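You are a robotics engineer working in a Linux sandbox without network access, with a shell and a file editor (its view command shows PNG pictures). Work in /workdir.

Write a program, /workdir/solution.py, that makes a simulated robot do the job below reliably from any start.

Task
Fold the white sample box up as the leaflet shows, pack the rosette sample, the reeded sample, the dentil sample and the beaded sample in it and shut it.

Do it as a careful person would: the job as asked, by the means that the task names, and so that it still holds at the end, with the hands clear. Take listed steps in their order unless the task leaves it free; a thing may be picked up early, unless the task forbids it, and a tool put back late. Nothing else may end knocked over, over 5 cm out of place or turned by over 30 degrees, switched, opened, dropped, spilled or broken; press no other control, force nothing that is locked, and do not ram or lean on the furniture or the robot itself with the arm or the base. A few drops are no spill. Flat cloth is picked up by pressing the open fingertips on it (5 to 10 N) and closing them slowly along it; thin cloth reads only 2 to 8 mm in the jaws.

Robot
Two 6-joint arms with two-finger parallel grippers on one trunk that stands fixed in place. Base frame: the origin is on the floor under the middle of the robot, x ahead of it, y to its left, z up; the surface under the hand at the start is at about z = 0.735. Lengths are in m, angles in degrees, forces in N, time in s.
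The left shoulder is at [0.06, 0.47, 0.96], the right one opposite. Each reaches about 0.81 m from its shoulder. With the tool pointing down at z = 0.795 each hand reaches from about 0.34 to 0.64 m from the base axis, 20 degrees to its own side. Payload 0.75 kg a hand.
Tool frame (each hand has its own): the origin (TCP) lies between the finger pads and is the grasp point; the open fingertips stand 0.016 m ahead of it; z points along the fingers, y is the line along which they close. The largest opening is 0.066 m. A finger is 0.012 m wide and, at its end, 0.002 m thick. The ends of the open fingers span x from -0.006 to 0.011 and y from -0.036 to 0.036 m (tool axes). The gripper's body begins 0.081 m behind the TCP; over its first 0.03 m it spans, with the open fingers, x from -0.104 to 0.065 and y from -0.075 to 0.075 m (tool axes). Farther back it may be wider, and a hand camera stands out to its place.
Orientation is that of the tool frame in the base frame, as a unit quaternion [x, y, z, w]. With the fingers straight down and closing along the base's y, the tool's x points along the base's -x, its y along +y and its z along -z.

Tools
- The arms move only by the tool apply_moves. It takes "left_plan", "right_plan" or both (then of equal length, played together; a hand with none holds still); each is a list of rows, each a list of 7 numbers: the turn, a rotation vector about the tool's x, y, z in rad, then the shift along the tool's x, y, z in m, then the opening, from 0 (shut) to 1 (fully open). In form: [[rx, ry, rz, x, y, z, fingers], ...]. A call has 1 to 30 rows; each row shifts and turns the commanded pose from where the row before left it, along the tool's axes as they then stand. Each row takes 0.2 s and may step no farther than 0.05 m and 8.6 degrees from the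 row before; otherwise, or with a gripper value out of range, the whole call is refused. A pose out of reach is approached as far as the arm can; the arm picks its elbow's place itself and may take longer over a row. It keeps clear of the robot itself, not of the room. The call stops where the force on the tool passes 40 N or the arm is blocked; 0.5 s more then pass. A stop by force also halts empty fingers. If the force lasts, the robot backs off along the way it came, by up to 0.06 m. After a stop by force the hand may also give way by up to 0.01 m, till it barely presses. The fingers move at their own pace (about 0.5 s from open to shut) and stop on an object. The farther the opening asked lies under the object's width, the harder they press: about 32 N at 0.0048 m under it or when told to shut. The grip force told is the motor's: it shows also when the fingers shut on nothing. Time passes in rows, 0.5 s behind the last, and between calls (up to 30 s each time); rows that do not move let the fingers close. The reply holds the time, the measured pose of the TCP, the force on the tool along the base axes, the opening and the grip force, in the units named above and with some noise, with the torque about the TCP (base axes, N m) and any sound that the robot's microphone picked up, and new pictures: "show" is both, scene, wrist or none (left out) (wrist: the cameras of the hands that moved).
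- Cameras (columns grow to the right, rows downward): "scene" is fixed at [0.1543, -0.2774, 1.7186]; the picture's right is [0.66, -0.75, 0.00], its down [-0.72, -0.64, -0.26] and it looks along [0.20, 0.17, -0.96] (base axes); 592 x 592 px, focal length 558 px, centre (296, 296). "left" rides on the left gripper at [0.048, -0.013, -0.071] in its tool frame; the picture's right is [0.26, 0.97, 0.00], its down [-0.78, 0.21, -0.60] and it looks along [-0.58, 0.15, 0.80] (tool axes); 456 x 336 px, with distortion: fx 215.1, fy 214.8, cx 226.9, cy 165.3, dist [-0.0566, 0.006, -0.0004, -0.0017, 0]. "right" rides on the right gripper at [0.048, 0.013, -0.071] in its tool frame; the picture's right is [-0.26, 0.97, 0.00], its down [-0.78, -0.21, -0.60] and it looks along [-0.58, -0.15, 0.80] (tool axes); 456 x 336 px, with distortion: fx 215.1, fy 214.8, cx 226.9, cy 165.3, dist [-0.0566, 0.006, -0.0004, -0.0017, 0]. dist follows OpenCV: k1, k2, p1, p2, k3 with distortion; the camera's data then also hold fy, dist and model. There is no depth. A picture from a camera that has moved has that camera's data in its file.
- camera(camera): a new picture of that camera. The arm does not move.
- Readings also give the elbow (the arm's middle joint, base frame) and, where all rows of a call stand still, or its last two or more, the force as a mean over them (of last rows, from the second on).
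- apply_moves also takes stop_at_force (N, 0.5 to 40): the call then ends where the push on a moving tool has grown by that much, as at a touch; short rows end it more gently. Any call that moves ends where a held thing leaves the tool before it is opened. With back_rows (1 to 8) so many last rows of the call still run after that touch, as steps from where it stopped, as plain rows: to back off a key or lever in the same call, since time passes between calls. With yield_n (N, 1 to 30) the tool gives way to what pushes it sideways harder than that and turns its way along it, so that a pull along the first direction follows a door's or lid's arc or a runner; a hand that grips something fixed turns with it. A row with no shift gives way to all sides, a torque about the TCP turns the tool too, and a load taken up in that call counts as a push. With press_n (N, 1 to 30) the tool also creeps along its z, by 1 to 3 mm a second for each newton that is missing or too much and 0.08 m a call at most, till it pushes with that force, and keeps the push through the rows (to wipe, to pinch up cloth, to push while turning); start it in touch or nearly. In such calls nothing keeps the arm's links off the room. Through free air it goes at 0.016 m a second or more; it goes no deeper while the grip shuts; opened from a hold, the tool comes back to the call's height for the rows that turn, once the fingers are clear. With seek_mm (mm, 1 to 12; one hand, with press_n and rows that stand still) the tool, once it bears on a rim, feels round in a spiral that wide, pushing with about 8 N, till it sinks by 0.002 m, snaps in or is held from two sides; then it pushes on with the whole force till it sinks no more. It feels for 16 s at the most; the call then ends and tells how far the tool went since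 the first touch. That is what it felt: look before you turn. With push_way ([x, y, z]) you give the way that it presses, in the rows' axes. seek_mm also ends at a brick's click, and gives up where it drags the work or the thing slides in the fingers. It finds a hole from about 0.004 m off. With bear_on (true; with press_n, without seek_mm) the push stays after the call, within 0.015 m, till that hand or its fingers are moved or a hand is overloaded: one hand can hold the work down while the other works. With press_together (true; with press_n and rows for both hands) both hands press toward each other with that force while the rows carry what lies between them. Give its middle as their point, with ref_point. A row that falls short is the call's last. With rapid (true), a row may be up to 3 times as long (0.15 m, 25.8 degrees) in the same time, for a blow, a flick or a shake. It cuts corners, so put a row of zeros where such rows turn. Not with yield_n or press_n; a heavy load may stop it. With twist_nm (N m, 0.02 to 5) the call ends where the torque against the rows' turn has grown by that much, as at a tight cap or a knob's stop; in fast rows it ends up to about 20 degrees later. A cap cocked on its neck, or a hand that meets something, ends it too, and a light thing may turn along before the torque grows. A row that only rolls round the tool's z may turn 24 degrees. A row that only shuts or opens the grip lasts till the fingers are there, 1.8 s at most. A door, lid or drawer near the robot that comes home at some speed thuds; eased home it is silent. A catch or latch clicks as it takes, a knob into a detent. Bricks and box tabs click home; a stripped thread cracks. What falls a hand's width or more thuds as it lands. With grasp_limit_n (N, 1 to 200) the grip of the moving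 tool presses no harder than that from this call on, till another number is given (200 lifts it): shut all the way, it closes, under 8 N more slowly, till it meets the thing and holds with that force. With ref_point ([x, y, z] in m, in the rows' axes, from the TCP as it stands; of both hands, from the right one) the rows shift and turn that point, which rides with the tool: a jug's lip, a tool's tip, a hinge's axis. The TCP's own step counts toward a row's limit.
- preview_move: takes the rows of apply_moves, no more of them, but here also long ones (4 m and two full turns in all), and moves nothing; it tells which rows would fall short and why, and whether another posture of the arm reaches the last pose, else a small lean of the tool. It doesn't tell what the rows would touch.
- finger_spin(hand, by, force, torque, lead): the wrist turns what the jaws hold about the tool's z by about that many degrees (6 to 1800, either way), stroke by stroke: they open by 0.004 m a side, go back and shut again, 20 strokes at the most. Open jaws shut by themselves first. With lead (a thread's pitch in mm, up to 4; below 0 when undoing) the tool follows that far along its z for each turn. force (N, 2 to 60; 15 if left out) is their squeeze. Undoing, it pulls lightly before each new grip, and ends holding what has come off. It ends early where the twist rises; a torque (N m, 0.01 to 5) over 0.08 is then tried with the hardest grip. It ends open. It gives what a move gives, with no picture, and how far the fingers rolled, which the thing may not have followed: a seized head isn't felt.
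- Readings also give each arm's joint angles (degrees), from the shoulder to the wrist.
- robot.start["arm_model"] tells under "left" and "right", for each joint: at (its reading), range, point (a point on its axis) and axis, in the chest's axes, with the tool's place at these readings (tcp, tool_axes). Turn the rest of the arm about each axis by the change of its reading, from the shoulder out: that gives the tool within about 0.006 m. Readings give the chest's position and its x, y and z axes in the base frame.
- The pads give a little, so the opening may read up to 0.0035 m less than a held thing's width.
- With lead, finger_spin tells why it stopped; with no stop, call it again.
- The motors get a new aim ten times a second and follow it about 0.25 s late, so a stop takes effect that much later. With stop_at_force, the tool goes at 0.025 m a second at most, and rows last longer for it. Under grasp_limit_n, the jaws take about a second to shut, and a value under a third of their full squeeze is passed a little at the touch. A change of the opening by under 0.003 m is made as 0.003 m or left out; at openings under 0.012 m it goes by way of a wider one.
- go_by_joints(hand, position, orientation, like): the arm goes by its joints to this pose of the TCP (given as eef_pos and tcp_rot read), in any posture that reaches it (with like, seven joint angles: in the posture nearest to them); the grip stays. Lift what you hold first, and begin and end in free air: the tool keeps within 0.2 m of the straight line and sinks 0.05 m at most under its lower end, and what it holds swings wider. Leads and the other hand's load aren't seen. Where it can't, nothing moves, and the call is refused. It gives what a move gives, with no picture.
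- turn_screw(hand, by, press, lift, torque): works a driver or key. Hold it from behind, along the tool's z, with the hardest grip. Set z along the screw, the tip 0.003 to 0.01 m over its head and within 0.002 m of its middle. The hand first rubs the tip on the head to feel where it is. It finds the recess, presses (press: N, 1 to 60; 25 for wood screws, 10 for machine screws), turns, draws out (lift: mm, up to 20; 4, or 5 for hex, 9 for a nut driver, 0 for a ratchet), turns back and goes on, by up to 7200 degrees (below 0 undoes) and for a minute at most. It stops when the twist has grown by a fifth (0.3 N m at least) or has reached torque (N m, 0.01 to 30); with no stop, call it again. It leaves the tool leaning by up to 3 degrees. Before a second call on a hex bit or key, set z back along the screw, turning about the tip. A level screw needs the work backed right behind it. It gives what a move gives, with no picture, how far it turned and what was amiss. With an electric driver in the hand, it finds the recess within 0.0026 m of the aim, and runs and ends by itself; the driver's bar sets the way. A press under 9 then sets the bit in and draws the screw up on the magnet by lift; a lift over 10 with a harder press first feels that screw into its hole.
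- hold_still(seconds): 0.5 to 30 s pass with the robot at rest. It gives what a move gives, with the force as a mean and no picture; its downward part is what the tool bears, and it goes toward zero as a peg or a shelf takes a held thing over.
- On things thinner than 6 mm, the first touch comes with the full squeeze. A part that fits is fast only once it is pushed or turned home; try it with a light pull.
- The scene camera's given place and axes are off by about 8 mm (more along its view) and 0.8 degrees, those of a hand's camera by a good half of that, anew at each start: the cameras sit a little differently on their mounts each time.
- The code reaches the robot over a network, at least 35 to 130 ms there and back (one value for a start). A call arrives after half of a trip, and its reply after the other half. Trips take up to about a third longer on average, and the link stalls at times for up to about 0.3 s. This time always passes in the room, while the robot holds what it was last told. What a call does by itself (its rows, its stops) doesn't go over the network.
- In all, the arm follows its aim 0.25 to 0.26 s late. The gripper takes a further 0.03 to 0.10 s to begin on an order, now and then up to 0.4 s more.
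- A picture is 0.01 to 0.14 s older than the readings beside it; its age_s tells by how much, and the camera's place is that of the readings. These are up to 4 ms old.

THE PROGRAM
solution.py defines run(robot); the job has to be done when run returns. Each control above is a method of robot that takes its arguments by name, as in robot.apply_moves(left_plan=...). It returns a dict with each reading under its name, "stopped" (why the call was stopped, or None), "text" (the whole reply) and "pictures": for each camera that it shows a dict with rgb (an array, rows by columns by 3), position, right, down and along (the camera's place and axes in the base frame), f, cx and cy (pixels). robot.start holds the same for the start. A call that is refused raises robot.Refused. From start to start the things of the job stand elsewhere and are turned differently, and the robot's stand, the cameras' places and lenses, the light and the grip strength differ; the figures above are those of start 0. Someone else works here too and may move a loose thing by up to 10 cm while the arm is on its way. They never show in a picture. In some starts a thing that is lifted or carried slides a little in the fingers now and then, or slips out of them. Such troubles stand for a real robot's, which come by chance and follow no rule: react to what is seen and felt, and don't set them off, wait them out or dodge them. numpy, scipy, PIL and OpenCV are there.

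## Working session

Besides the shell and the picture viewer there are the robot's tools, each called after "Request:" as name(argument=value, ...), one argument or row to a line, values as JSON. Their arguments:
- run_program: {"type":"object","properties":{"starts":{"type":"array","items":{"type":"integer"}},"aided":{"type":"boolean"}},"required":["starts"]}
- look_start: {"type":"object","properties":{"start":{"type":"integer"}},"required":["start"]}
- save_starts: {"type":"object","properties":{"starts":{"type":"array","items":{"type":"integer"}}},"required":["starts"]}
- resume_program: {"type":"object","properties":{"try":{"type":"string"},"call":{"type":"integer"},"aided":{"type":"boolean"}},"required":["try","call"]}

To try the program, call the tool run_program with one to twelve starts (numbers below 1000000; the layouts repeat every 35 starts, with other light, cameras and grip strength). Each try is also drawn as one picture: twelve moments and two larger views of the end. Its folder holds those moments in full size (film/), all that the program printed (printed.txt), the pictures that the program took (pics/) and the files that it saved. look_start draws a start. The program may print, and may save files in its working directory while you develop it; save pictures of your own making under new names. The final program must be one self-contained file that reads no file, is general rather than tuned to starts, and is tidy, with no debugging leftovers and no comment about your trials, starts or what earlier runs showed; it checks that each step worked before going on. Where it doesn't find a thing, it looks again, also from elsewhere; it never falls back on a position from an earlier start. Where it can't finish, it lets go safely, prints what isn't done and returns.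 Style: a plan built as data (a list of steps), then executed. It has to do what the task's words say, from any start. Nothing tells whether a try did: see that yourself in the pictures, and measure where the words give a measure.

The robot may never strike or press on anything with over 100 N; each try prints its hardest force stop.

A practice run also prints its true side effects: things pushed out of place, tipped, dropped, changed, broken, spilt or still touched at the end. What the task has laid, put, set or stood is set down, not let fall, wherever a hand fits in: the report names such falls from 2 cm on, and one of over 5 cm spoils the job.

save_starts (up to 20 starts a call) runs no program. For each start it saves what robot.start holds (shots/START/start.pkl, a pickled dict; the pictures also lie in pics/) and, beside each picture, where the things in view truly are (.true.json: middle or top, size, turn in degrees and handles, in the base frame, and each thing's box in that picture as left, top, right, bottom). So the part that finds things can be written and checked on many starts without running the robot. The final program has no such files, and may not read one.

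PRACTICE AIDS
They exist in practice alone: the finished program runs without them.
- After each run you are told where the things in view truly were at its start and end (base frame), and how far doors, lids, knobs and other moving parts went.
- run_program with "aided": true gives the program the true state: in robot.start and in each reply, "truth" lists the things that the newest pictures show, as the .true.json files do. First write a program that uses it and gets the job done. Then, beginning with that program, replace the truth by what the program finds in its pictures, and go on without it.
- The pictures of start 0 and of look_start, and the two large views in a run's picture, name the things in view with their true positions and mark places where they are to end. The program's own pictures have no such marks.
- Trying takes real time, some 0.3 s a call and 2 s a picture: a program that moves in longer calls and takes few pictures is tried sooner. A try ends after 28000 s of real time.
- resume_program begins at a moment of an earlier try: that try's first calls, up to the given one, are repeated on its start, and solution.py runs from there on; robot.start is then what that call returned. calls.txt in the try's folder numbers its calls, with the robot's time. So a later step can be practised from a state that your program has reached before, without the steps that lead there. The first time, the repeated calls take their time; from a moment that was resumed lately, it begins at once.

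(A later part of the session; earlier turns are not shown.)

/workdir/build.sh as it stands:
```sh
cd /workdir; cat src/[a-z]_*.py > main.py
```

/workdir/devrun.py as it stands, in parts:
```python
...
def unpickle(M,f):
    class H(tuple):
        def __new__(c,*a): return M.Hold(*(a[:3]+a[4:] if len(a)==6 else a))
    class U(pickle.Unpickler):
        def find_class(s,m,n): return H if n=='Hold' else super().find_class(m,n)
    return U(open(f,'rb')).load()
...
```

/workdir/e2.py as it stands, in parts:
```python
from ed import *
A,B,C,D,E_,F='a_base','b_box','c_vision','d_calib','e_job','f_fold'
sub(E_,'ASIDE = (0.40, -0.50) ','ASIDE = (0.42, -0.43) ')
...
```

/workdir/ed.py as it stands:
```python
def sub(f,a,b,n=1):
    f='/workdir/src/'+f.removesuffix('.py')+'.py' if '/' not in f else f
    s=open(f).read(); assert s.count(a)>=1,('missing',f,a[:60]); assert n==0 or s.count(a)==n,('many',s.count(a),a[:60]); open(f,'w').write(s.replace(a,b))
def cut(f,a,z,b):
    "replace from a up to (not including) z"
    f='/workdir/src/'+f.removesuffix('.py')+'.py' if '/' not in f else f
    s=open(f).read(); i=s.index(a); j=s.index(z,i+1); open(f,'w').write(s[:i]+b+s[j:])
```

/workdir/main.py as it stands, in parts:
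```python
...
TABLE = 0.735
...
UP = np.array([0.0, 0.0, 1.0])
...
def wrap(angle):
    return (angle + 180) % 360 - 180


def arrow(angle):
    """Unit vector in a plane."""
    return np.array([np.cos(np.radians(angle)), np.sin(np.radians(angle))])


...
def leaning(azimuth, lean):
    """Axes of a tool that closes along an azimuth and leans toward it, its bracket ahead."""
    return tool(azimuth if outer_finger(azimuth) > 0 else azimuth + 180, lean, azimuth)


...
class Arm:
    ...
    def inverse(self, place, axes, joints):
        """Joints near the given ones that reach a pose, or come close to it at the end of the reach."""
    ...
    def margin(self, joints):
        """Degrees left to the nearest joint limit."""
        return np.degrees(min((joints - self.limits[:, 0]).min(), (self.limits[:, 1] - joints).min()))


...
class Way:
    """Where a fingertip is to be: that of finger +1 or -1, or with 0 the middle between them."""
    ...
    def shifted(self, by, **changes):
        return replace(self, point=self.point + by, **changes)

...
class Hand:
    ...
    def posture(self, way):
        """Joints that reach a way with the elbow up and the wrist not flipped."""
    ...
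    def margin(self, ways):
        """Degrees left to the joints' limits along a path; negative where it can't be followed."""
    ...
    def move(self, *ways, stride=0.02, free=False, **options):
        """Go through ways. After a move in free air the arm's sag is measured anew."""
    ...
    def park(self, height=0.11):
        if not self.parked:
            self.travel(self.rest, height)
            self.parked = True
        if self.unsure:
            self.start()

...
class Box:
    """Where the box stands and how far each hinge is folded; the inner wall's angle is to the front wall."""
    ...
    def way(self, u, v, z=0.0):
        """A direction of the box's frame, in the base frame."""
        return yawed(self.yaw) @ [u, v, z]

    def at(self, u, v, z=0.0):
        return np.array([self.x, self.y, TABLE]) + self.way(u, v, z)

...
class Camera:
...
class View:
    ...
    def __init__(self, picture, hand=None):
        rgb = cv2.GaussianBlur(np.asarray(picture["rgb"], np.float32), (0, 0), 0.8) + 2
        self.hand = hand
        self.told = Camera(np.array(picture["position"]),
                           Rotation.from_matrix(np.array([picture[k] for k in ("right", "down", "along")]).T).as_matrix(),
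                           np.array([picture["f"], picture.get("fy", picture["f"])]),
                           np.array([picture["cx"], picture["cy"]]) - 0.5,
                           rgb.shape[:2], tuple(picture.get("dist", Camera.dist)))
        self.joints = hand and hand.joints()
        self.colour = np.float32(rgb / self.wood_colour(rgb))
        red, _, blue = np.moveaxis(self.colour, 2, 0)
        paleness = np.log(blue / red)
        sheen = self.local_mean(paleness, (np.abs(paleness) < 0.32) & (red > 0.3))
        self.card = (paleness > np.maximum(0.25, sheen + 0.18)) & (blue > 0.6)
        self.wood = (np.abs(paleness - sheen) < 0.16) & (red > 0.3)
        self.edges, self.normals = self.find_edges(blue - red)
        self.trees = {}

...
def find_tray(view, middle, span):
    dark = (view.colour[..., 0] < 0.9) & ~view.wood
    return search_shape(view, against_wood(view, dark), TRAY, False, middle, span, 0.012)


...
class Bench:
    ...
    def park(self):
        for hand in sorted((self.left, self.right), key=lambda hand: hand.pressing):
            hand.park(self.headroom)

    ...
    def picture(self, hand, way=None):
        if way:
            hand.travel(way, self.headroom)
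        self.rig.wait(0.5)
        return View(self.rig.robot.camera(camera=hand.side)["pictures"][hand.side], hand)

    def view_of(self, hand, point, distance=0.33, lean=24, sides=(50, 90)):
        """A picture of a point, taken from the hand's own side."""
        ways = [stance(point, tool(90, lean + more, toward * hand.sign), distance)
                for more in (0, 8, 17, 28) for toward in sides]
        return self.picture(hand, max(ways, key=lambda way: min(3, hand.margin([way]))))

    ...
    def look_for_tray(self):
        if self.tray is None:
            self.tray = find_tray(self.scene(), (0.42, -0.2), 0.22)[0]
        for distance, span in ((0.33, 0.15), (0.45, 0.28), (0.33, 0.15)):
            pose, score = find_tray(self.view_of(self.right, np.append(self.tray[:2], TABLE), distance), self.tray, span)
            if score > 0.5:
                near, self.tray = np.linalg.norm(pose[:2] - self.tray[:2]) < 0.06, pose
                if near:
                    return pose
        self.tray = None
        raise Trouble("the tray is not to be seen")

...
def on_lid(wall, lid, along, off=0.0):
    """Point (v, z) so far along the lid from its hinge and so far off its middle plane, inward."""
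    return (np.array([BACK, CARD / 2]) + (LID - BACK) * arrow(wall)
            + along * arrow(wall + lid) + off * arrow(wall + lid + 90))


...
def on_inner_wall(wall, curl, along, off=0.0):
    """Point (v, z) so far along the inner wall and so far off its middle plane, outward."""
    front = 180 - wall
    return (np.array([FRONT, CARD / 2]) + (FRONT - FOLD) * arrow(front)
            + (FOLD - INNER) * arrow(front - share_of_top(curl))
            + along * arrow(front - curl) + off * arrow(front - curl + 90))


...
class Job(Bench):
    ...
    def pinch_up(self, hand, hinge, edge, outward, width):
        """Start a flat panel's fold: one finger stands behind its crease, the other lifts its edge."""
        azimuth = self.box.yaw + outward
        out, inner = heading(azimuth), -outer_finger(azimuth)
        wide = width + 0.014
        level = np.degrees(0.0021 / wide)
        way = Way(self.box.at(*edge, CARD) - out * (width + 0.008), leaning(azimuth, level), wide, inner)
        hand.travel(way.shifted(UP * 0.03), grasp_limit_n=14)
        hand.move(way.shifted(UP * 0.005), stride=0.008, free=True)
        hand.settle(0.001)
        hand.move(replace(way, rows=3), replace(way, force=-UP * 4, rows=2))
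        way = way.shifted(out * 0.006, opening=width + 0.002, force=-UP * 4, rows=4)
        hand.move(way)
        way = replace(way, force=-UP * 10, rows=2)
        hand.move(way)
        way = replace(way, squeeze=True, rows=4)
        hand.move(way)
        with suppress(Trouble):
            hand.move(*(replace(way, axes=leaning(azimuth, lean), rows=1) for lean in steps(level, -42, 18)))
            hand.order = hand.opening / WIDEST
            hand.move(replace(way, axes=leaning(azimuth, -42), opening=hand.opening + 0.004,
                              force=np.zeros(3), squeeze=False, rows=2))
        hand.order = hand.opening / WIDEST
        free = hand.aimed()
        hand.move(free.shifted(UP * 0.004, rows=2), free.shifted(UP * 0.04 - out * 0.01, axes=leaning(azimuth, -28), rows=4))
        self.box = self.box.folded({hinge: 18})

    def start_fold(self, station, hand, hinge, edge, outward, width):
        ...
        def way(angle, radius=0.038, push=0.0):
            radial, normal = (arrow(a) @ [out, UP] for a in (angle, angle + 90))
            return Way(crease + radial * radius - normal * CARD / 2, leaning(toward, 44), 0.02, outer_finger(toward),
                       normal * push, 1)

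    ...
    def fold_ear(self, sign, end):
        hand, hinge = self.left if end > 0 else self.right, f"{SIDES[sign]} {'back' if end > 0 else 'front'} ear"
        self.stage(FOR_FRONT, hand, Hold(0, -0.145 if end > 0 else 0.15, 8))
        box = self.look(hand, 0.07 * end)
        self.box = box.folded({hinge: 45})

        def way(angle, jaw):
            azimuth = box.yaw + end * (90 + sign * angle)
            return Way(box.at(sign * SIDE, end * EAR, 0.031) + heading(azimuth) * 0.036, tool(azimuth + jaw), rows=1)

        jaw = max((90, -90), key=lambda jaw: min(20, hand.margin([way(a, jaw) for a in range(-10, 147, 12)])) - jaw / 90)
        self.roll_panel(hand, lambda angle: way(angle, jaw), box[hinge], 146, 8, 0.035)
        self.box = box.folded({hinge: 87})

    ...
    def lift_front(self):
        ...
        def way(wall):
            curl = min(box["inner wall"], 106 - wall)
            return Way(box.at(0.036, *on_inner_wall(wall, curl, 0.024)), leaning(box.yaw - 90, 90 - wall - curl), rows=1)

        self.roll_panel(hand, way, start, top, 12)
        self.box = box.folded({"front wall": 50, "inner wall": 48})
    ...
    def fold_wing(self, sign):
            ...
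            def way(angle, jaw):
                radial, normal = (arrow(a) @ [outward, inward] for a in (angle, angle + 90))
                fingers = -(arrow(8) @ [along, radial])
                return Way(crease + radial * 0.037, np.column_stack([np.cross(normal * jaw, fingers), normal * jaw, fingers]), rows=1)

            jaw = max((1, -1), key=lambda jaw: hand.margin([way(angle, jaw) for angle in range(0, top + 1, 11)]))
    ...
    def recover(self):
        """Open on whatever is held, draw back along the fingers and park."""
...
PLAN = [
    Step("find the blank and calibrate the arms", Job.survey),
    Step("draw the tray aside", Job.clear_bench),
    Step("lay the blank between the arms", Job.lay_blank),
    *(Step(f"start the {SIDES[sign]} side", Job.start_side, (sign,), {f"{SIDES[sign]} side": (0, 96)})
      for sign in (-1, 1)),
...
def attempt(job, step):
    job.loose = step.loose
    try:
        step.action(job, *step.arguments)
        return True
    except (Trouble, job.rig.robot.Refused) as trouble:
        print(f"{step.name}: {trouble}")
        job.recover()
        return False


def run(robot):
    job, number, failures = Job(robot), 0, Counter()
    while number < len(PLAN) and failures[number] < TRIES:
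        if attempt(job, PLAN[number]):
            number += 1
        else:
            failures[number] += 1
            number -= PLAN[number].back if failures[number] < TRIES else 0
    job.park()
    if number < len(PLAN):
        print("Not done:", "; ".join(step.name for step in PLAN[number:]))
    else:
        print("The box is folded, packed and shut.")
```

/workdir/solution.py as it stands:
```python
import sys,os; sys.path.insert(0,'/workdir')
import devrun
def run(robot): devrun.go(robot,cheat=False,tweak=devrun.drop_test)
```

```bash
cd /workdir; python3 - <<'E'
from ed import *
sub('c_vision','''        self.told = Camera(np.array(picture["position"]),
                           Rotation.from_matrix(np.array([picture[k] for k in ("right", "down", "along")]).T).as_matrix(),
''','''        axes = np.array([picture[name] for name in ("right", "down", "along")]).T
        self.told = Camera(np.array(picture["position"]), Rotation.from_matrix(axes).as_matrix(),
''')
sub('e_job','''            pose, score = find_tray(self.view_of(self.right, np.append(self.tray[:2], TABLE), distance), self.tray, span)
''','''            view = self.view_of(self.right, np.append(self.tray[:2], TABLE), distance)
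            pose, score = find_tray(view, self.tray, span)
''')
sub('f_fold','''        hand.move(free.shifted(UP * 0.004, rows=2), free.shifted(UP * 0.04 - out * 0.01, axes=leaning(azimuth, -28), rows=4))
''','''        hand.move(free.shifted(UP * 0.004, rows=2),
                  free.shifted(UP * 0.04 - out * 0.01, axes=leaning(azimuth, -28), rows=4))
''')
sub('f_fold','''        jaw = max((90, -90), key=lambda jaw: min(20, hand.margin([way(a, jaw) for a in range(-10, 147, 12)])) - jaw / 90)
''','''        jaw = max((90, -90),
                  key=lambda jaw: min(20, hand.margin([way(angle, jaw) for angle in range(-10, 147, 12)])) - jaw / 90)
''')
sub('f_fold','''            return Way(box.at(0.036, *on_inner_wall(wall, curl, 0.024)), leaning(box.yaw - 90, 90 - wall - curl), rows=1)
''','''            return Way(box.at(0.036, *on_inner_wall(wall, curl, 0.024)),
                       leaning(box.yaw - 90, 90 - wall - curl), rows=1)
''')
sub('f_fold','''                return Way(crease + radial * 0.037, np.column_stack([np.cross(normal * jaw, fingers), normal * jaw, fingers]), rows=1)
''','''                axes = np.column_stack([np.cross(normal * jaw, fingers), normal * jaw, fingers])
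                return Way(crease + radial * 0.037, axes, rows=1)
''')
sub('f_fold','''    job.park()
    if number < len(PLAN):''','''    job.recover()
    if number < len(PLAN):''')
sub('f_fold','except (Trouble, job.rig.robot.Refused) as trouble:','except (Trouble, ValueError, job.rig.robot.Refused) as trouble:')
E
sh build.sh; awk 'length>120' main.py; python3 -c "import main"; cp main.py solution.py; cp main.py /tmp/final_v1.py
```

```text
(no output)
```

Request:
run_program(
  starts=[105,106,107,108,109,110],
)

```text
start 105: the program ran to its end; ended at 1646 s after 764 calls; force stops 0; side effects: none; picture: runs/052_start105/film.png
truly, at the start (base frame, m): white sample box middle [0.292, 0.02, 0.736], turned -59.0 degrees; rosette sample middle [0.374, -0.35, 0.748], turned 7.0 degrees; white sample box inside top [0.293, 0.021, 0.738], turned -59.0 degrees; reeded sample middle [0.464, -0.339, 0.748], turned 11.0 degrees; dentil sample middle [0.364, -0.267, 0.748], turned 2.0 degrees; beaded sample middle [0.454, -0.256, 0.748], turned 10.0 degrees; white sample box right side middle [0.352, -0.078, 0.736], turned to 0.0 degrees (shut 90.0, open 0.0); white sample box front wall middle [0.21, -0.029, 0.736], turned to -0.0 degrees (shut 90.0, open 0.0); white sample box right front ear middle [0.269, -0.129, 0.736], turned to -0.0 degrees (shut 90.0, open 0.0); white sample box wall top middle [0.187, -0.043, 0.736], turned to -0.0 degrees (shut 90.0, open 0.0); white sample box inner wall middle [0.165, -0.057, 0.736], turned to 0.0 degrees (shut 90.0, open 0.0); white sample box back wall middle [0.373, 0.07, 0.736], turned to -0.0 degrees (shut 90.0, open 0.0); white sample box right back ear middle [0.432, -0.028,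 0.736], turned to 0.0 degrees (shut 90.0, open 0.0); white sample box left side middle [0.232, 0.119, 0.736], turned to 0.0 degrees (shut 90.0, open 0.0); white sample box left front ear middle [0.149, 0.068, 0.736], turned to -0.0 degrees (shut 90.0, open 0.0); white sample box left back ear middle [0.313, 0.168, 0.736], turned to 0.0 degrees (shut 90.0, open 0.0)
truly, at the end (base frame, m): white sample box middle [0.345, -0.057, 0.736], turned -1.0 degrees; rosette sample middle [0.299, -0.024, 0.747], turned 50.0 degrees; white sample box inside top [0.345, -0.056, 0.738], turned -1.0 degrees; reeded sample middle [0.393, -0.028, 0.747], turned 89.0 degrees; dentil sample middle [0.299, -0.079, 0.747], turned 89.0 degrees; beaded sample middle [0.35, -0.08, 0.747], turned 89.0 degrees; sample tray middle [0.417, -0.309, 0.741], turned 6.0 degrees; white sample box wall top middle [0.344, -0.126, 0.784], turned to 85.9 degrees (shut 90.0, open 0.0); white sample box front wall middle [0.344, -0.129, 0.76], turned to 89.4 degrees (shut 90.0, open 0.0); white sample box inner wall middle [0.344, -0.122, 0.761], turned to 93.2 degrees (shut 90.0, open 0.0); white sample box lid flap middle [0.344, -0.118, 0.764], turned to 86.7 degrees (shut 90.0, open 0.0); white sample box left front ear middle [0.281, -0.125, 0.76], turned to 89.6 degrees (shut 90.0, open 0.0); white sample box lid middle [0.345, -0.05, 0.783], turned to 92.8 degrees (shut 90.0, open 0.0); white sample box left lid wing middle [0.257, -0.051, 0.766], turned to 88.1 degrees (shut 90.0, open 0.0); white sample box right lid wing middle [0.433, -0.055, 0.766], turned to 88.1 degrees (shut 90.0, open 0.0); white sample box left side middle [0.253, -0.056, 0.76], turned to 89.2 degrees (shut 90.0,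 open 0.0)
truly, parts that move: white sample box right side turns from 90 (shut) to 0 (open) degrees: 0 at the start, 0 to 145.9 on the way, 89.2 at the end; white sample box front wall turns from 90 (shut) to 0 (open) degrees: -0 at the start, -0.6 to 90.7 on the way, 89.4 at the end; white sample box right front ear turns from 90 (shut) to 0 (open) degrees: -0 at the start, -27.2 to 146.6 on the way, 89.6 at the end; white sample box wall top turns from 90 (shut) to 0 (open) degrees: -0 at the start, -0.4 to 88.6 on the way, 85.9 at the end; white sample box inner wall turns from 90 (shut) to 0 (open) degrees: 0 at the start, 0 to 126.2 on the way, 93.2 at the end; white sample box back wall turns from 90 (shut) to 0 (open) degrees: -0 at the start, -0.7 to 90.5 on the way, 87.3 at the end; white sample box right back ear turns from 90 (shut) to 0 (open) degrees: 0 at the start, -27.2 to 147.1 on the way, 89.4 at the end; white sample box left side turns from 90 (shut) to 0 (open) degrees: 0 at the start, 0 to 144.4 on the way, 89.2 at the end
The box is folded, packed and shut.

start 106: the program ran to its end; ended at 1379 s after 664 calls; force stops 0; side effects: sample tray was pushed out of place; picture: runs/052_start106/film.png
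truly, at the start (base frame, m): white sample box middle [0.336, 0.112, 0.736], turned -79.0 degrees; rosette sample middle [0.376, -0.198, 0.748], turned -57.0 degrees; white sample box inside top [0.337, 0.112, 0.738], turned -79.0 degrees; reeded sample middle [0.425, -0.273, 0.748], turned -53.0 degrees; dentil sample middle [0.446, -0.152, 0.748], turned -62.0 degrees; beaded sample middle [0.496, -0.228, 0.748], turned -54.0 degrees; white sample box right side middle [0.358, -0.001, 0.736], turned to 0.0 degrees (shut 90.0, open 0.0); white sample box back wall middle [0.429, 0.13, 0.736], turned to -0.0 degrees (shut 90.0, open 0.0); white sample box right back ear middle [0.451, 0.017, 0.736], turned to 0.0 degrees (shut 90.0, open 0.0); white sample box front wall middle [0.242, 0.094, 0.736], turned to -0.0 degrees (shut 90.0, open 0.0); white sample box right front ear middle [0.262, -0.02, 0.736], turned to -0.0 degrees (shut 90.0, open 0.0); white sample box wall top middle [0.216, 0.089, 0.736], turned to -0.0 degrees (shut 90.0, open 0.0); white sample box inner wall middle [0.19, 0.083, 0.736], turned to -0.0 degrees (shut 90.0, open 0.0); white sample box left side middle [0.313, 0.225, 0.736], turned to 0.0 degrees (shut 90.0, open 0.0); sample tray middle [0.436, -0.213, 0.741], turned -57.0 degrees; white sample box lid middle [0.517, 0.148, 0.736], turned to -0.0 degrees (shut 90.0, open 0.0)
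truly, at the end (base frame, m): white sample box middle [0.349, -0.066, 0.736], turned -3.0 degrees; rosette sample middle [0.349, -0.416, 0.748], turned -57.0 degrees; white sample box inside top [0.349, -0.065, 0.738], turned -3.0 degrees; reeded sample middle [0.398, -0.491, 0.748], turned -53.0 degrees; dentil sample middle [0.419, -0.37, 0.748], turned -62.0 degrees; beaded sample middle [0.468, -0.445, 0.748], turned -54.0 degrees; white sample box lid flap middle [0.362, 0.156, 0.866], turned to -3.1 degrees (shut 90.0, open 0.0); white sample box wall top middle [0.345, -0.135, 0.784], turned to 89.2 degrees (shut 90.0, open 0.0); white sample box lid middle [0.358, 0.09, 0.811], turned to -1.3 degrees (shut 90.0, open 0.0); white sample box left lid wing middle [0.254, 0.098, 0.814], turned to 1.4 degrees (shut 90.0, open 0.0); white sample box front wall middle [0.345, -0.138, 0.76], turned to 89.4 degrees (shut 90.0, open 0.0); white sample box inner wall middle [0.345, -0.131, 0.76], turned to 89.9 degrees (shut 90.0, open 0.0); sample tray middle [0.409, -0.43, 0.741], turned -57.0 degrees; white sample box right lid wing middle [0.445, 0.076, 0.827], turned to 89.1 degrees (shut 90.0, open 0.0); white sample box left side middle [0.257, -0.061, 0.76], turned to 89.2 degrees (shut 90.0, open 0.0); white sample box right side middle [0.441, -0.072, 0.76], turned to 89.1 degrees (shut 90.0, open 0.0)
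truly, parts that move: white sample box right side turns from 90 (shut) to 0 (open) degrees: 0 at the start, 0 to 146.1 on the way, 89.1 at the end; white sample box back wall turns from 90 (shut) to 0 (open) degrees: -0 at the start, -0.8 to 87.6 on the way, 42 at the end; white sample box right back ear turns from 90 (shut) to 0 (open) degrees: 0 at the start, -27.6 to 147.2 on the way, 87.6 at the end; white sample box front wall turns from 90 (shut) to 0 (open) degrees: -0 at the start, -0.6 to 90.5 on the way, 89.4 at the end; white sample box right front ear turns from 90 (shut) to 0 (open) degrees: -0 at the start, -27.6 to 147 on the way, 89.6 at the end; white sample box wall top turns from 90 (shut) to 0 (open) degrees: -0 at the start, -0.4 to 96.9 on the way, 89.2 at the end; white sample box inner wall turns from 90 (shut) to 0 (open) degrees: -0 at the start, -0 to 108 on the way, 89.9 at the end; white sample box left side turns from 90 (shut) to 0 (open) degrees: 0 at the start, 0 to 145.7 on the way, 89.2 at the end
roll the front wall over: stopped in row 3 (right hand): the held thing left the tool; the commanded pose is now the measured one
fold the left wing: a place lies beyond the joints' limits
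fold the left wing: a place lies beyond the joints' limits
fold the left wing: a place lies beyond the joints' limits
Not done: fold the left wing; fold the lid's flap; pack the rosette sample; pack the reeded sample; pack the dentil sample; pack the beaded sample; shut the box; make room for the tray; put the tray back

start 107: the program ran to its end; ended at 1641 s after 754 calls; force stops 0; side effects: none; picture: runs/052_start107/film.png
truly, at the start (base frame, m): white sample box middle [0.396, 0.16, 0.736], turned -19.0 degrees; rosette sample middle [0.36, -0.268, 0.748], turned 69.0 degrees; white sample box inside top [0.397, 0.161, 0.738], turned -19.0 degrees; reeded sample middle [0.392, -0.183, 0.748], turned 73.0 degrees; dentil sample middle [0.282, -0.238, 0.748], turned 64.0 degrees; beaded sample middle [0.314, -0.154, 0.748], turned 72.0 degrees; sample tray middle [0.337, -0.211, 0.741], turned 69.0 degrees; white sample box left front ear middle [0.256, 0.104, 0.736], turned to -0.0 degrees (shut 90.0, open 0.0); white sample box inner wall middle [0.349, 0.019, 0.736], turned to 0.0 degrees (shut 90.0, open 0.0); white sample box wall top middle [0.357, 0.044, 0.736], turned to -0.0 degrees (shut 90.0, open 0.0); white sample box front wall middle [0.366, 0.069, 0.736], turned to -0.0 degrees (shut 90.0, open 0.0); white sample box left side middle [0.287, 0.197, 0.736], turned to 0.0 degrees (shut 90.0, open 0.0); white sample box right front ear middle [0.474, 0.031, 0.736], turned to -0.0 degrees (shut 90.0, open 0.0); white sample box right side middle [0.505, 0.123, 0.736], turned to 0.0 degrees (shut 90.0, open 0.0); white sample box left back ear middle [0.318, 0.286, 0.736], turned to 0.0 degrees (shut 90.0, open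 0.0); white sample box back wall middle [0.427, 0.25, 0.736], turned to -0.0 degrees (shut 90.0, open 0.0)
truly, at the end (base frame, m): white sample box middle [0.346, 0.021, 0.736], turned 0.0 degrees; rosette sample middle [0.3, 0.056, 0.747], turned 114.0 degrees; white sample box inside top [0.346, 0.023, 0.738], turned 0.0 degrees; reeded sample middle [0.392, 0.051, 0.747], turned 90.0 degrees; dentil sample middle [0.299, -0.004, 0.747], turned 90.0 degrees; beaded sample middle [0.351, -0.003, 0.747], turned 90.0 degrees; sample tray middle [0.339, -0.215, 0.741], turned 69.0 degrees; white sample box back wall middle [0.346, 0.094, 0.76], turned to 87.3 degrees (shut 90.0, open 0.0); white sample box left back ear middle [0.28, 0.089, 0.76], turned to 89.4 degrees (shut 90.0, open 0.0); white sample box right back ear middle [0.411, 0.09, 0.76], turned to 89.4 degrees (shut 90.0, open 0.0); white sample box wall top middle [0.346, -0.048, 0.784], turned to 87.0 degrees (shut 90.0, open 0.0); white sample box front wall middle [0.346, -0.051, 0.76], turned to 89.4 degrees (shut 90.0, open 0.0); white sample box inner wall middle [0.346, -0.044, 0.761], turned to 92.3 degrees (shut 90.0, open 0.0); white sample box left front ear middle [0.283, -0.048, 0.76], turned to 89.6 degrees (shut 90.0, open 0.0); white sample box lid middle [0.346, 0.028, 0.783], turned to 92.8 degrees (shut 90.0, open 0.0); white sample box lid flap middle [0.346, -0.039, 0.764], turned to 86.7 degrees (shut 90.0, open 0.0)
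truly, parts that move: white sample box left front ear turns from 90 (shut) to 0 (open) degrees: -0 at the start, -29.6 to 147.2 on the way, 89.6 at the end; white sample box inner wall turns from 90 (shut) to 0 (open) degrees: 0 at the start, 0 to 126.4 on the way, 92.3 at the end; white sample box wall top turns from 90 (shut) to 0 (open) degrees: -0 at the start, -0.4 to 89.4 on the way, 87 at the end; white sample box front wall turns from 90 (shut) to 0 (open) degrees: -0 at the start, -1 to 90.6 on the way, 89.4 at the end; white sample box left side turns from 90 (shut) to 0 (open) degrees: 0 at the start, 0 to 147.4 on the way, 89.2 at the end; white sample box right front ear turns from 90 (shut) to 0 (open) degrees: -0 at the start, -35 to 145.7 on the way, 89.6 at the end; white sample box right side turns from 90 (shut) to 0 (open) degrees: 0 at the start, 0 to 148.3 on the way, 89.2 at the end; white sample box left back ear turns from 90 (shut) to 0 (open) degrees: 0 at the start, -29.6 to 146.6 on the way, 89.4 at the end
The box is folded, packed and shut.

start 108: the program ran to its end; ended at 1768 s after 844 calls; force stops 1, the hardest at 40 N; side effects: none; picture: runs/052_start108/film.png
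truly, at the start (base frame, m): white sample box middle [0.451, 0.098, 0.736], turned -20.0 degrees; rosette sample middle [0.545, -0.28, 0.748], turned 115.0 degrees; white sample box inside top [0.451, 0.099, 0.738], turned -20.0 degrees; reeded sample middle [0.507, -0.199, 0.748], turned 119.0 degrees; dentil sample middle [0.469, -0.316, 0.748], turned 110.0 degrees; beaded sample middle [0.431, -0.234, 0.748], turned 118.0 degrees; white sample box left front ear middle [0.309, 0.047, 0.736], turned to -0.0 degrees (shut 90.0, open 0.0); white sample box left side middle [0.343, 0.138, 0.736], turned to 0.0 degrees (shut 90.0, open 0.0); white sample box front wall middle [0.417, 0.008, 0.736], turned to -0.0 degrees (shut 90.0, open 0.0); white sample box wall top middle [0.408, -0.017, 0.736], turned to -0.0 degrees (shut 90.0, open 0.0); white sample box inner wall middle [0.399, -0.042, 0.736], turned to 0.0 degrees (shut 90.0, open 0.0); white sample box left back ear middle [0.376, 0.227, 0.736], turned to 0.0 degrees (shut 90.0, open 0.0); white sample box back wall middle [0.484, 0.187, 0.736], turned to -0.0 degrees (shut 90.0, open 0.0); sample tray middle [0.488, -0.257, 0.741], turned 115.0 degrees; white sample box right front ear middle [0.524, -0.034, 0.736], turned to -0.0 degrees (shut 90.0, open 0.0); white sample box right side middle [0.559, 0.057, 0.736], turned to 0.0 degrees (shut 90.0, open 0.0)
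truly, at the end (base frame, m): white sample box middle [0.337, -0.027, 0.736], turned 0.0 degrees; rosette sample middle [0.291, 0.009, 0.747], turned 159.0 degrees; white sample box inside top [0.337, -0.026, 0.738], turned 0.0 degrees; reeded sample middle [0.383, 0.003, 0.747], turned 90.0 degrees; dentil sample middle [0.289, -0.05, 0.747], turned 90.0 degrees; beaded sample middle [0.34, -0.054, 0.747], turned 89.0 degrees; sample tray middle [0.484, -0.261, 0.741], turned 115.0 degrees; white sample box wall top middle [0.338, -0.096, 0.783], turned to 92.8 degrees (shut 90.0, open 0.0); white sample box front wall middle [0.338, -0.099, 0.76], turned to 89.4 degrees (shut 90.0, open 0.0); white sample box inner wall middle [0.338, -0.092, 0.76], turned to 86.4 degrees (shut 90.0, open 0.0); white sample box lid flap middle [0.338, -0.088, 0.764], turned to 86.7 degrees (shut 90.0, open 0.0); white sample box left front ear middle [0.275, -0.096, 0.76], turned to 89.6 degrees (shut 90.0, open 0.0); white sample box back wall middle [0.337, 0.045, 0.76], turned to 87.3 degrees (shut 90.0, open 0.0); white sample box lid middle [0.337, -0.02, 0.783], turned to 92.8 degrees (shut 90.0, open 0.0); white sample box left back ear middle [0.272, 0.041, 0.76], turned to 89.4 degrees (shut 90.0, open 0.0); white sample box right back ear middle [0.402, 0.042, 0.76], turned to 89.4 degrees (shut 90.0, open 0.0)
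truly, parts that move: white sample box left front ear turns from 90 (shut) to 0 (open) degrees: -0 at the start, -32.9 to 146.8 on the way, 89.6 at the end; white sample box left side turns from 90 (shut) to 0 (open) degrees: 0 at the start, 0 to 147.8 on the way, 89.5 at the end; white sample box front wall turns from 90 (shut) to 0 (open) degrees: -0 at the start, -0.6 to 90.5 on the way, 89.4 at the end; white sample box wall top turns from 90 (shut) to 0 (open) degrees: -0 at the start, -0.4 to 96.6 on the way, 92.8 at the end; white sample box inner wall turns from 90 (shut) to 0 (open) degrees: 0 at the start, 0 to 109.6 on the way, 86.4 at the end; white sample box left back ear turns from 90 (shut) to 0 (open) degrees: 0 at the start, -32.9 to 145.9 on the way, 89.4 at the end; white sample box back wall turns from 90 (shut) to 0 (open) degrees: -0 at the start, -1.3 to 90.5 on the way, 87.3 at the end; white sample box right front ear turns from 90 (shut) to 0 (open) degrees: -0 at the start, -32 to 144.3 on the way, 89.6 at the end
The box is folded, packed and shut.

start 109: the program ran to its end; ended at 1702 s after 785 calls; force stops 0; side effects: none; picture: runs/052_start109/film.png
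truly, at the start (base frame, m): white sample box middle [0.317, 0.262, 0.736], turned -116.0 degrees; rosette sample middle [0.31, -0.029, 0.748], turned -121.0 degrees; white sample box inside top [0.318, 0.261, 0.738], turned -116.0 degrees; reeded sample middle [0.264, -0.107, 0.748], turned -117.0 degrees; dentil sample middle [0.382, -0.072, 0.748], turned -126.0 degrees; beaded sample middle [0.337, -0.149, 0.748], turned -118.0 degrees; white sample box back wall middle [0.402, 0.22, 0.736], turned to -0.0 degrees (shut 90.0, open 0.0); white sample box left back ear middle [0.452, 0.324, 0.736], turned to 0.0 degrees (shut 90.0, open 0.0); white sample box lid middle [0.483, 0.181, 0.736], turned to 0.0 degrees (shut 90.0, open 0.0); white sample box left side middle [0.367, 0.365, 0.736], turned to 0.0 degrees (shut 90.0, open 0.0); white sample box left lid wing middle [0.532, 0.274, 0.736], turned to 0.0 degrees (shut 90.0, open 0.0); sample tray middle [0.323, -0.089, 0.741], turned -121.0 degrees; white sample box right back ear middle [0.352, 0.117, 0.736], turned to 0.0 degrees (shut 90.0, open 0.0); white sample box right side middle [0.266, 0.158, 0.736], turned to 0.0 degrees (shut 90.0, open 0.0); white sample box right lid wing middle [0.44, 0.085, 0.736], turned to 0.0 degrees (shut 90.0, open 0.0); white sample box front wall middle [0.231, 0.303, 0.736], turned to -0.0 degrees (shut 90.0, open 0.0)
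truly, at the end (base frame, m): white sample box back wall middle [0.349, 0.212, 0.76], turned to 87.3 degrees (shut 90.0, open 0.0); white sample box lid middle [0.348, 0.146, 0.783], turned to 93.0 degrees (shut 90.0, open 0.0); white sample box left lid wing middle [0.261, 0.144, 0.765], turned to 88.0 degrees (shut 90.0, open 0.0); white sample box left side middle [0.256, 0.14, 0.76], turned to 89.2 degrees (shut 90.0, open 0.0); white sample box right side middle [0.44, 0.138, 0.76], turned to 89.3 degrees (shut 90.0, open 0.0); white sample box wall top middle [0.347, 0.071, 0.784], turned to 90.2 degrees (shut 90.0, open 0.0); white sample box lid flap middle [0.347, 0.079, 0.764], turned to 86.5 degrees (shut 90.0, open 0.0); white sample box inner wall middle [0.347, 0.074, 0.76], turned to 88.9 degrees (shut 90.0, open 0.0); sample tray middle [0.326, -0.096, 0.741], turned -121.0 degrees; white sample box front wall middle [0.347, 0.067, 0.76], turned to 89.4 degrees (shut 90.0, open 0.0)
truly, parts that move: white sample box back wall turns from 90 (shut) to 0 (open) degrees: -0 at the start, -1.4 to 90.5 on the way, 87.3 at the end; white sample box left back ear turns from 90 (shut) to 0 (open) degrees: 0 at the start, -23.9 to 147 on the way, 89.4 at the end; white sample box lid turns from 90 (shut) to 0 (open) degrees: 0 at the start, -2.2 to 93 on the way, 93 at the end; white sample box left side turns from 90 (shut) to 0 (open) degrees: 0 at the start, 0 to 144.6 on the way, 89.2 at the end; white sample box left lid wing turns from 90 (shut) to 0 (open) degrees: 0 at the start, 0 to 148.7 on the way, 88 at the end; white sample box right back ear turns from 90 (shut) to 0 (open) degrees: 0 at the start, -27.9 to 147 on the way, 89.4 at the end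; white sample box right side turns from 90 (shut) to 0 (open) degrees: 0 at the start, 0 to 146.8 on the way, 89.3 at the end; white sample box right lid wing turns from 90 (shut) to 0 (open) degrees: 0 at the start, 0 to 148.7 on the way, 88 at the end
The box is folded, packed and shut.

start 110: the program ran to its end; ended at 1349 s after 629 calls; force stops 0; side effects: sample tray was pushed out of place; picture: runs/052_start110/film.png
truly, at the start (base frame, m): white sample box middle [0.247, 0.18, 0.736], turned -103.0 degrees; rosette sample middle [0.379, -0.161, 0.748], turned 140.0 degrees; white sample box inside top [0.248, 0.179, 0.738], turned -103.0 degrees; reeded sample middle [0.31, -0.104, 0.748], turned 144.0 degrees; dentil sample middle [0.325, -0.226, 0.748], turned 135.0 degrees; beaded sample middle [0.256, -0.168, 0.748], turned 143.0 degrees; sample tray middle [0.318, -0.165, 0.741], turned 140.0 degrees; white sample box right back ear middle [0.313, 0.046, 0.736], turned to 0.0 degrees (shut 90.0, open 0.0); white sample box right side middle [0.221, 0.067, 0.736], turned to 0.0 degrees (shut 90.0, open 0.0); white sample box back wall middle [0.339, 0.158, 0.736], turned to -0.0 degrees (shut 90.0, open 0.0); white sample box right lid wing middle [0.406, 0.035, 0.736], turned to 0.0 degrees (shut 90.0, open 0.0); white sample box lid middle [0.427, 0.138, 0.736], turned to -0.0 degrees (shut 90.0, open 0.0); white sample box front wall middle [0.154, 0.201, 0.736], turned to -0.0 degrees (shut 90.0, open 0.0); white sample box left back ear middle [0.365, 0.27, 0.736], turned to 0.0 degrees (shut 90.0, open 0.0); white sample box left side middle [0.272, 0.292, 0.736], turned to 0.0 degrees (shut 90.0, open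 0.0); white sample box lid flap middle [0.51, 0.119, 0.736], turned to 0.0 degrees (shut 90.0, open 0.0)
truly, at the end (base frame, m): white sample box middle [0.353, -0.062, 0.736], turned -3.0 degrees; rosette sample middle [0.479, -0.426, 0.748], turned 140.0 degrees; white sample box inside top [0.353, -0.06, 0.738], turned -3.0 degrees; reeded sample middle [0.41, -0.368, 0.748], turned 144.0 degrees; dentil sample middle [0.425, -0.49, 0.748], turned 135.0 degrees; beaded sample middle [0.356, -0.433, 0.748], turned 143.0 degrees; white sample box lid flap middle [0.363, 0.161, 0.866], turned to -3.1 degrees (shut 90.0, open 0.0); white sample box wall top middle [0.35, -0.13, 0.784], turned to 85.7 degrees (shut 90.0, open 0.0); white sample box lid middle [0.36, 0.096, 0.811], turned to -0.5 degrees (shut 90.0, open 0.0); white sample box left lid wing middle [0.255, 0.102, 0.813], turned to 0.3 degrees (shut 90.0, open 0.0); white sample box front wall middle [0.35, -0.134, 0.76], turned to 89.4 degrees (shut 90.0, open 0.0); sample tray middle [0.417, -0.429, 0.741], turned 140.0 degrees; white sample box inner wall middle [0.35, -0.126, 0.761], turned to 93.4 degrees (shut 90.0, open 0.0); white sample box right lid wing middle [0.447, 0.082, 0.826], turned to 88.2 degrees (shut 90.0, open 0.0); white sample box left side middle [0.261, -0.058, 0.76], turned to 89.3 degrees (shut 90.0, open 0.0); white sample box right side middle [0.444, -0.066, 0.76], turned to 89.4 degrees (shut 90.0, open 0.0)
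truly, parts that move: white sample box right back ear turns from 90 (shut) to 0 (open) degrees: 0 at the start, -30.9 to 145.9 on the way, 86.9 at the end; white sample box right side turns from 90 (shut) to 0 (open) degrees: 0 at the start, 0 to 147.4 on the way, 89.4 at the end; white sample box back wall turns from 90 (shut) to 0 (open) degrees: -0 at the start, -0.7 to 87.4 on the way, 41.2 at the end; white sample box right lid wing turns from 90 (shut) to 0 (open) degrees: 0 at the start, 0 to 148 on the way, 88.2 at the end; white sample box lid turns from 90 (shut) to 0 (open) degrees: -0 at the start, -1.2 to 13.2 on the way, -0.5 at the end; white sample box front wall turns from 90 (shut) to 0 (open) degrees: -0 at the start, -1.4 to 90.7 on the way, 89.4 at the end; white sample box left back ear turns from 90 (shut) to 0 (open) degrees: 0 at the start, -27.9 to 145.4 on the way, 86.5 at the end; white sample box left side turns from 90 (shut) to 0 (open) degrees: 0 at the start, 0 to 146.4 on the way, 89.3 at the end
fold the left wing: a place lies beyond the joints' limits
fold the left wing: a place lies beyond the joints' limits
fold the left wing: a place lies beyond the joints' limits
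Not done: fold the left wing; fold the lid's flap; pack the rosette sample; pack the reeded sample; pack the dentil sample; pack the beaded sample; shut the box; make room for the tray; put the tray back
```

```bash
cd /workdir; cat > t25.py <<'E'
import pickle,glob,numpy as np,sys
import main as M, devrun
np.set_printoptions(precision=0,suppress=True,linewidth=200)
def job(k=50):
    f=sorted(glob.glob(f'runs/048_start{k}/state/19_*.pkl'))[0]; return devrun.unpickle(M,f)[3]
def wingway(box,sign,tilt=8,at=0.221):
    slope = box["back wall"] + box["lid"]
    along, inward, outward = box.way(0, *M.arrow(slope)), box.way(0, *M.arrow(slope + 90)), box.way(sign, 0)
    crease = box.at(sign * M.WING, *M.on_lid(box["back wall"], box["lid"], at - M.LID))
    def way(angle, jaw):
        radial, normal = (M.arrow(a) @ [outward, inward] for a in (angle, angle + 90))
        fingers = -(M.arrow(tilt) @ [along, radial])
        axes = np.column_stack([np.cross(normal * jaw, fingers), normal * jaw, fingers])
        return M.Way(crease + radial * 0.037, axes, rows=1)
    return way
if __name__=='__main__':
    j=job(); h=j.left; print(np.degrees(h.arm.limits).T); print(j.box)
    for pose in((.35,-.06,0),(.349,-.066,-3),(.353,-.062,-3),(.35,-.06,3)):
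      for sign in(1,-1):
        box=M.Box(*pose,{'back wall':42,'lid':-1}); way=wingway(box,sign)
        print(pose,sign,[round(h.margin([way(a,jaw) for a in range(0,163,11)]),1) for jaw in(1,-1)])
    box=M.Box(.349,-.066,-3,{'back wall':42,'lid':-1})
    for sign in (1,-1):
      way=wingway(box,sign)
      for jaw in(1,-1):
        q=h.posture(way(0,jaw)) if h.margin([way(0,jaw)])>-20 else None; print('sign',sign,'jaw',jaw)
        if q is None: continue
        for a in range(0,163,18):
            q=h.true.inverse(way(a,jaw).tcp,way(a,jaw).axes,q); print('  ',a,np.degrees(q))
E
python3 t25.py
```

```text
[[-175. -104.   18. -175. -105. -175.]
 [ 175.   70.  178.  175.  126.  175.]]
Box(x=np.float64(0.3543544199917579), y=np.float64(-0.05523798940091602), yaw=np.float64(-0.21144884793240898), angles={'left side': 90, 'right side': 90, 'left front ear': 90, 'left back ear': 90, 'right front ear': 90, 'right back ear': 90, 'inner wall': 180, 'front wall': 90, 'back wall': np.float64(42.50573148056293), 'lid flap': np.float64(2.51940503725576), 'right lid wing': np.float64(92.22847197324874)})
(0.35, -0.06, 0) 1 [np.float64(11.2), np.float64(-6.3)]
(0.35, -0.06, 0) -1 [-20.0, np.float64(31.9)]
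(0.349, -0.066, -3) 1 [np.float64(9.0), np.float64(-4.1)]
(0.349, -0.066, -3) -1 [-20.0, -20.0]
(0.353, -0.062, -3) 1 [np.float64(9.0), np.float64(-4.1)]
(0.353, -0.062, -3) -1 [-20.0, -20.0]
(0.35, -0.06, 3) 1 [np.float64(12.9), np.float64(-8.1)]
(0.35, -0.06, 3) -1 [-20.0, np.float64(27.5)]
sign 1 jaw 1
   0 [ 24.  43.  80.  59.  61. 166.]
   18 [ 25.  41.  79.  56.  60. 152.]
   36 [ 27.  39.  80.  53.  59. 137.]
   54 [ 28.  37.  83.  52.  56. 122.]
   72 [ 30.  34.  87.  51.  52. 105.]
   90 [31. 31. 92. 53. 47. 86.]
   108 [32. 28. 97. 56. 42. 65.]
   126 [ 33.  26. 102.  61.  38.  42.]
   144 [ 32.  25. 107.  68.  36.  16.]
   162 [ 32.  25. 110.  77.  35. -11.]
sign 1 jaw -1
   0 [ 23.  44.  78.  58.  62. -13.]
   18 [ 25.  43.  77.  55.  61. -27.]
   36 [ 27.  40.  78.  53.  59. -41.]
   54 [ 29.  37.  81.  51.  56. -57.]
   72 [ 30.  34.  85.  51.  52. -74.]
   90 [ 32.  31.  91.  52.  47. -93.]
   108 [  33.   28.   96.   55.   42. -113.]
   126 [  33.   26.  102.   60.   38. -137.]
   144 [  33.   25.  107.   69.   35. -163.]
   162 [  32.   24.  111.   78.   34. -192.]
sign -1 jaw 1
sign -1 jaw -1
```

```bash
cd /workdir; ls runs/052_start106; tail -32 runs/052_start106/calls.txt | cut -c1-160; for k in 38 39 50 51 52 53 54; do awk '/^== 19/{f=1} /^== 20/{f=0} f' runs/048_start$k/log.txt | grep -E 'SEE' | head -1; done
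```

```text
calls.txt
film
film.png
pics
printed.txt
solution.py
633 1312.2 s apply_moves
634 1318.8 s apply_moves
635 1322.8 s apply_moves
636 1323.8 s apply_moves
637 1327.0 s apply_moves
638 1329.7 s apply_moves
639 1330.8 s hold_still
640 1330.8 s camera
641 1334.0 s apply_moves
642 1335.6 s apply_moves
643 1336.4 s apply_moves
644 1337.1 s apply_moves
645 1338.9 s apply_moves
646 1341.9 s apply_moves
647 1342.9 s hold_still
648 1343.0 s camera
649 1345.0 s apply_moves
650 1346.1 s hold_still
651 1346.1 s camera
652 1356.8 s apply_moves
653 1358.1 s apply_moves
654 1358.9 s apply_moves
655 1359.6 s apply_moves
656 1360.4 s apply_moves
657 1361.2 s apply_moves
658 1362.1 s apply_moves
659 1363.3 s apply_moves
660 1364.5 s apply_moves
661 1371.6 s apply_moves
662 1374.9 s apply_moves
663 1375.9 s apply_moves
664 1379.1 s apply_moves
  SEE 669 n403 a0.95 0.356,-0.060,-0.8 back wall=41 lid flap=2 left lid wing=5 err[ 0.4  0.1  0.7 -1.7  5.3  4.9] BAD
  SEE 573 n520 a0.98 0.355,-0.057,-0.4 back wall=41 lid flap=-2 left lid wing=1 err[ 1.4 -0.8  0.3 -1.3  0.8  0.4]
  SEE 603 n521 a0.99 0.354,-0.056,-0.3 back wall=43 lid flap=-0 left lid wing=-0 err[ 2.5 -0.7  0.3  0.   3.  -0.6]
  SEE 632 n507 a0.99 0.354,-0.058,0.2 back wall=42 lid flap=1 left lid wing=1 err[ 1.6 -0.6  0.1 -0.1  4.7  0.1]
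  SEE 630 n530 a0.99 0.353,-0.058,0.0 back wall=42 lid flap=-1 left lid wing=1 err[ 0.6 -1.5  0.6 -0.6  2.7  0.6]
  SEE 618 n543 a0.99 0.354,-0.059,-0.1 back wall=42 lid flap=-2 left lid wing=0 err[ 2.8 -1.   0.7 -0.9  0.9 -0.1]
  SEE 606 n526 a0.99 0.355,-0.055,-0.6 back wall=42 lid flap=1 left lid wing=0 err[ 0.5 -0.4  0.2  0.1  4.4 -0. ]
```

```bash
cd /workdir; cat > t26.py <<'E'
from t25 import *
j=job(); h=j.left
def raw(h,way,s3=0):
    reach = way.tcp - h.arm.points[1]
    swing = np.arctan2(reach[1], reach[0])
    roll = np.arctan2(-way.axes[1, 0], -way.axes[0, 0]) - swing
    seed = np.array([-swing * h.sign, 0.5, 1.0, s3, 1.4, roll * h.sign])
    try: return np.degrees(seed),M.wrap(np.degrees(h.true.inverse(way.tcp, way.axes, seed)))
    except M.Trouble as e: return np.degrees(seed),str(e)
for yaw in(3,0,-1,-2,-3,-6):
    box=M.Box(.35,-.063,yaw,{'back wall':42,'lid':-1}); way=wingway(box,-1)
    for s3 in (0,1,-1): print(yaw,s3,*raw(h,way(0,-1),s3))
print(h.arm.points*1e3, h.arm.axes*100, np.degrees(h.arm.rest), h.arm.tcp*1e3, sep='\n')
E
python3 t26.py
```

```text
3 0 [65. 29. 57.  0. 80. 74.] [ 58.   8. 146. -32. -28. 102.]
3 1 [65. 29. 57. 57. 80. 74.] [ 65.   7. 147.  -7. -25.  82.]
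3 -1 [ 65.  29.  57. -57.  80.  74.] [ 58.   8. 146. -32. -28. 102.]
0 0 [64. 29. 57.  0. 80. 70.] [ 53.   9. 146. -43. -30. 107.]
0 1 [64. 29. 57. 57. 80. 70.] a place is out of reach
0 -1 [ 64.  29.  57. -57.  80.  70.] [ 53.   9. 146. -44. -30. 108.]
-1 0 [63. 29. 57.  0. 80. 68.] [ 57.   9. 147. -28. -30.  94.]
-1 1 [63. 29. 57. 57. 80. 68.] [ 51.   6. 140. 102.  22. -40.]
-1 -1 [ 63.  29.  57. -57.  80.  68.] [ 52.   9. 145. -48. -31. 109.]
-2 0 [62. 29. 57.  0. 80. 66.] a place is out of reach
-2 1 [62. 29. 57. 57. 80. 66.] [ 49.   8. 143. 117.  27. -58.]
-2 -1 [ 62.  29.  57. -57.  80.  66.] [ 50.   9. 145. -52. -31. 111.]
-3 0 [62. 29. 57.  0. 80. 65.] a place is out of reach
-3 1 [62. 29. 57. 57. 80. 65.] [ 49.   9. 144. 124.  30. -67.]
-3 -1 [ 62.  29.  57. -57.  80.  65.] [ 49.   9. 144. -55. -32. 112.]
-6 0 [60. 29. 57.  0. 80. 60.] [ 44.  10. 143. 114.  32. -63.]
-6 1 [60. 29. 57. 57. 80. 60.] [ 45.  10. 143. 115.  32. -64.]
-6 -1 [ 60.  29.  57. -57.  80.  60.] a place is out of reach
[[  60.  470.  912.]
 [  60.  470.  960.]
 [ 159.  340. 1218.]
 [ 279.  181. 1200.]
 [ 340.  102. 1190.]
 [ 339.  103. 1086.]]
[[   0.    0. -100.]
 [  80.   61.    0.]
 [  80.   61.    0.]
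 [ -60.   79.    9.]
 [  80.   61.   -0.]
 [   1.   -1.  100.]]
[53. 21. 74.  0. 86. 53.]
[338. 104. 991.]
```

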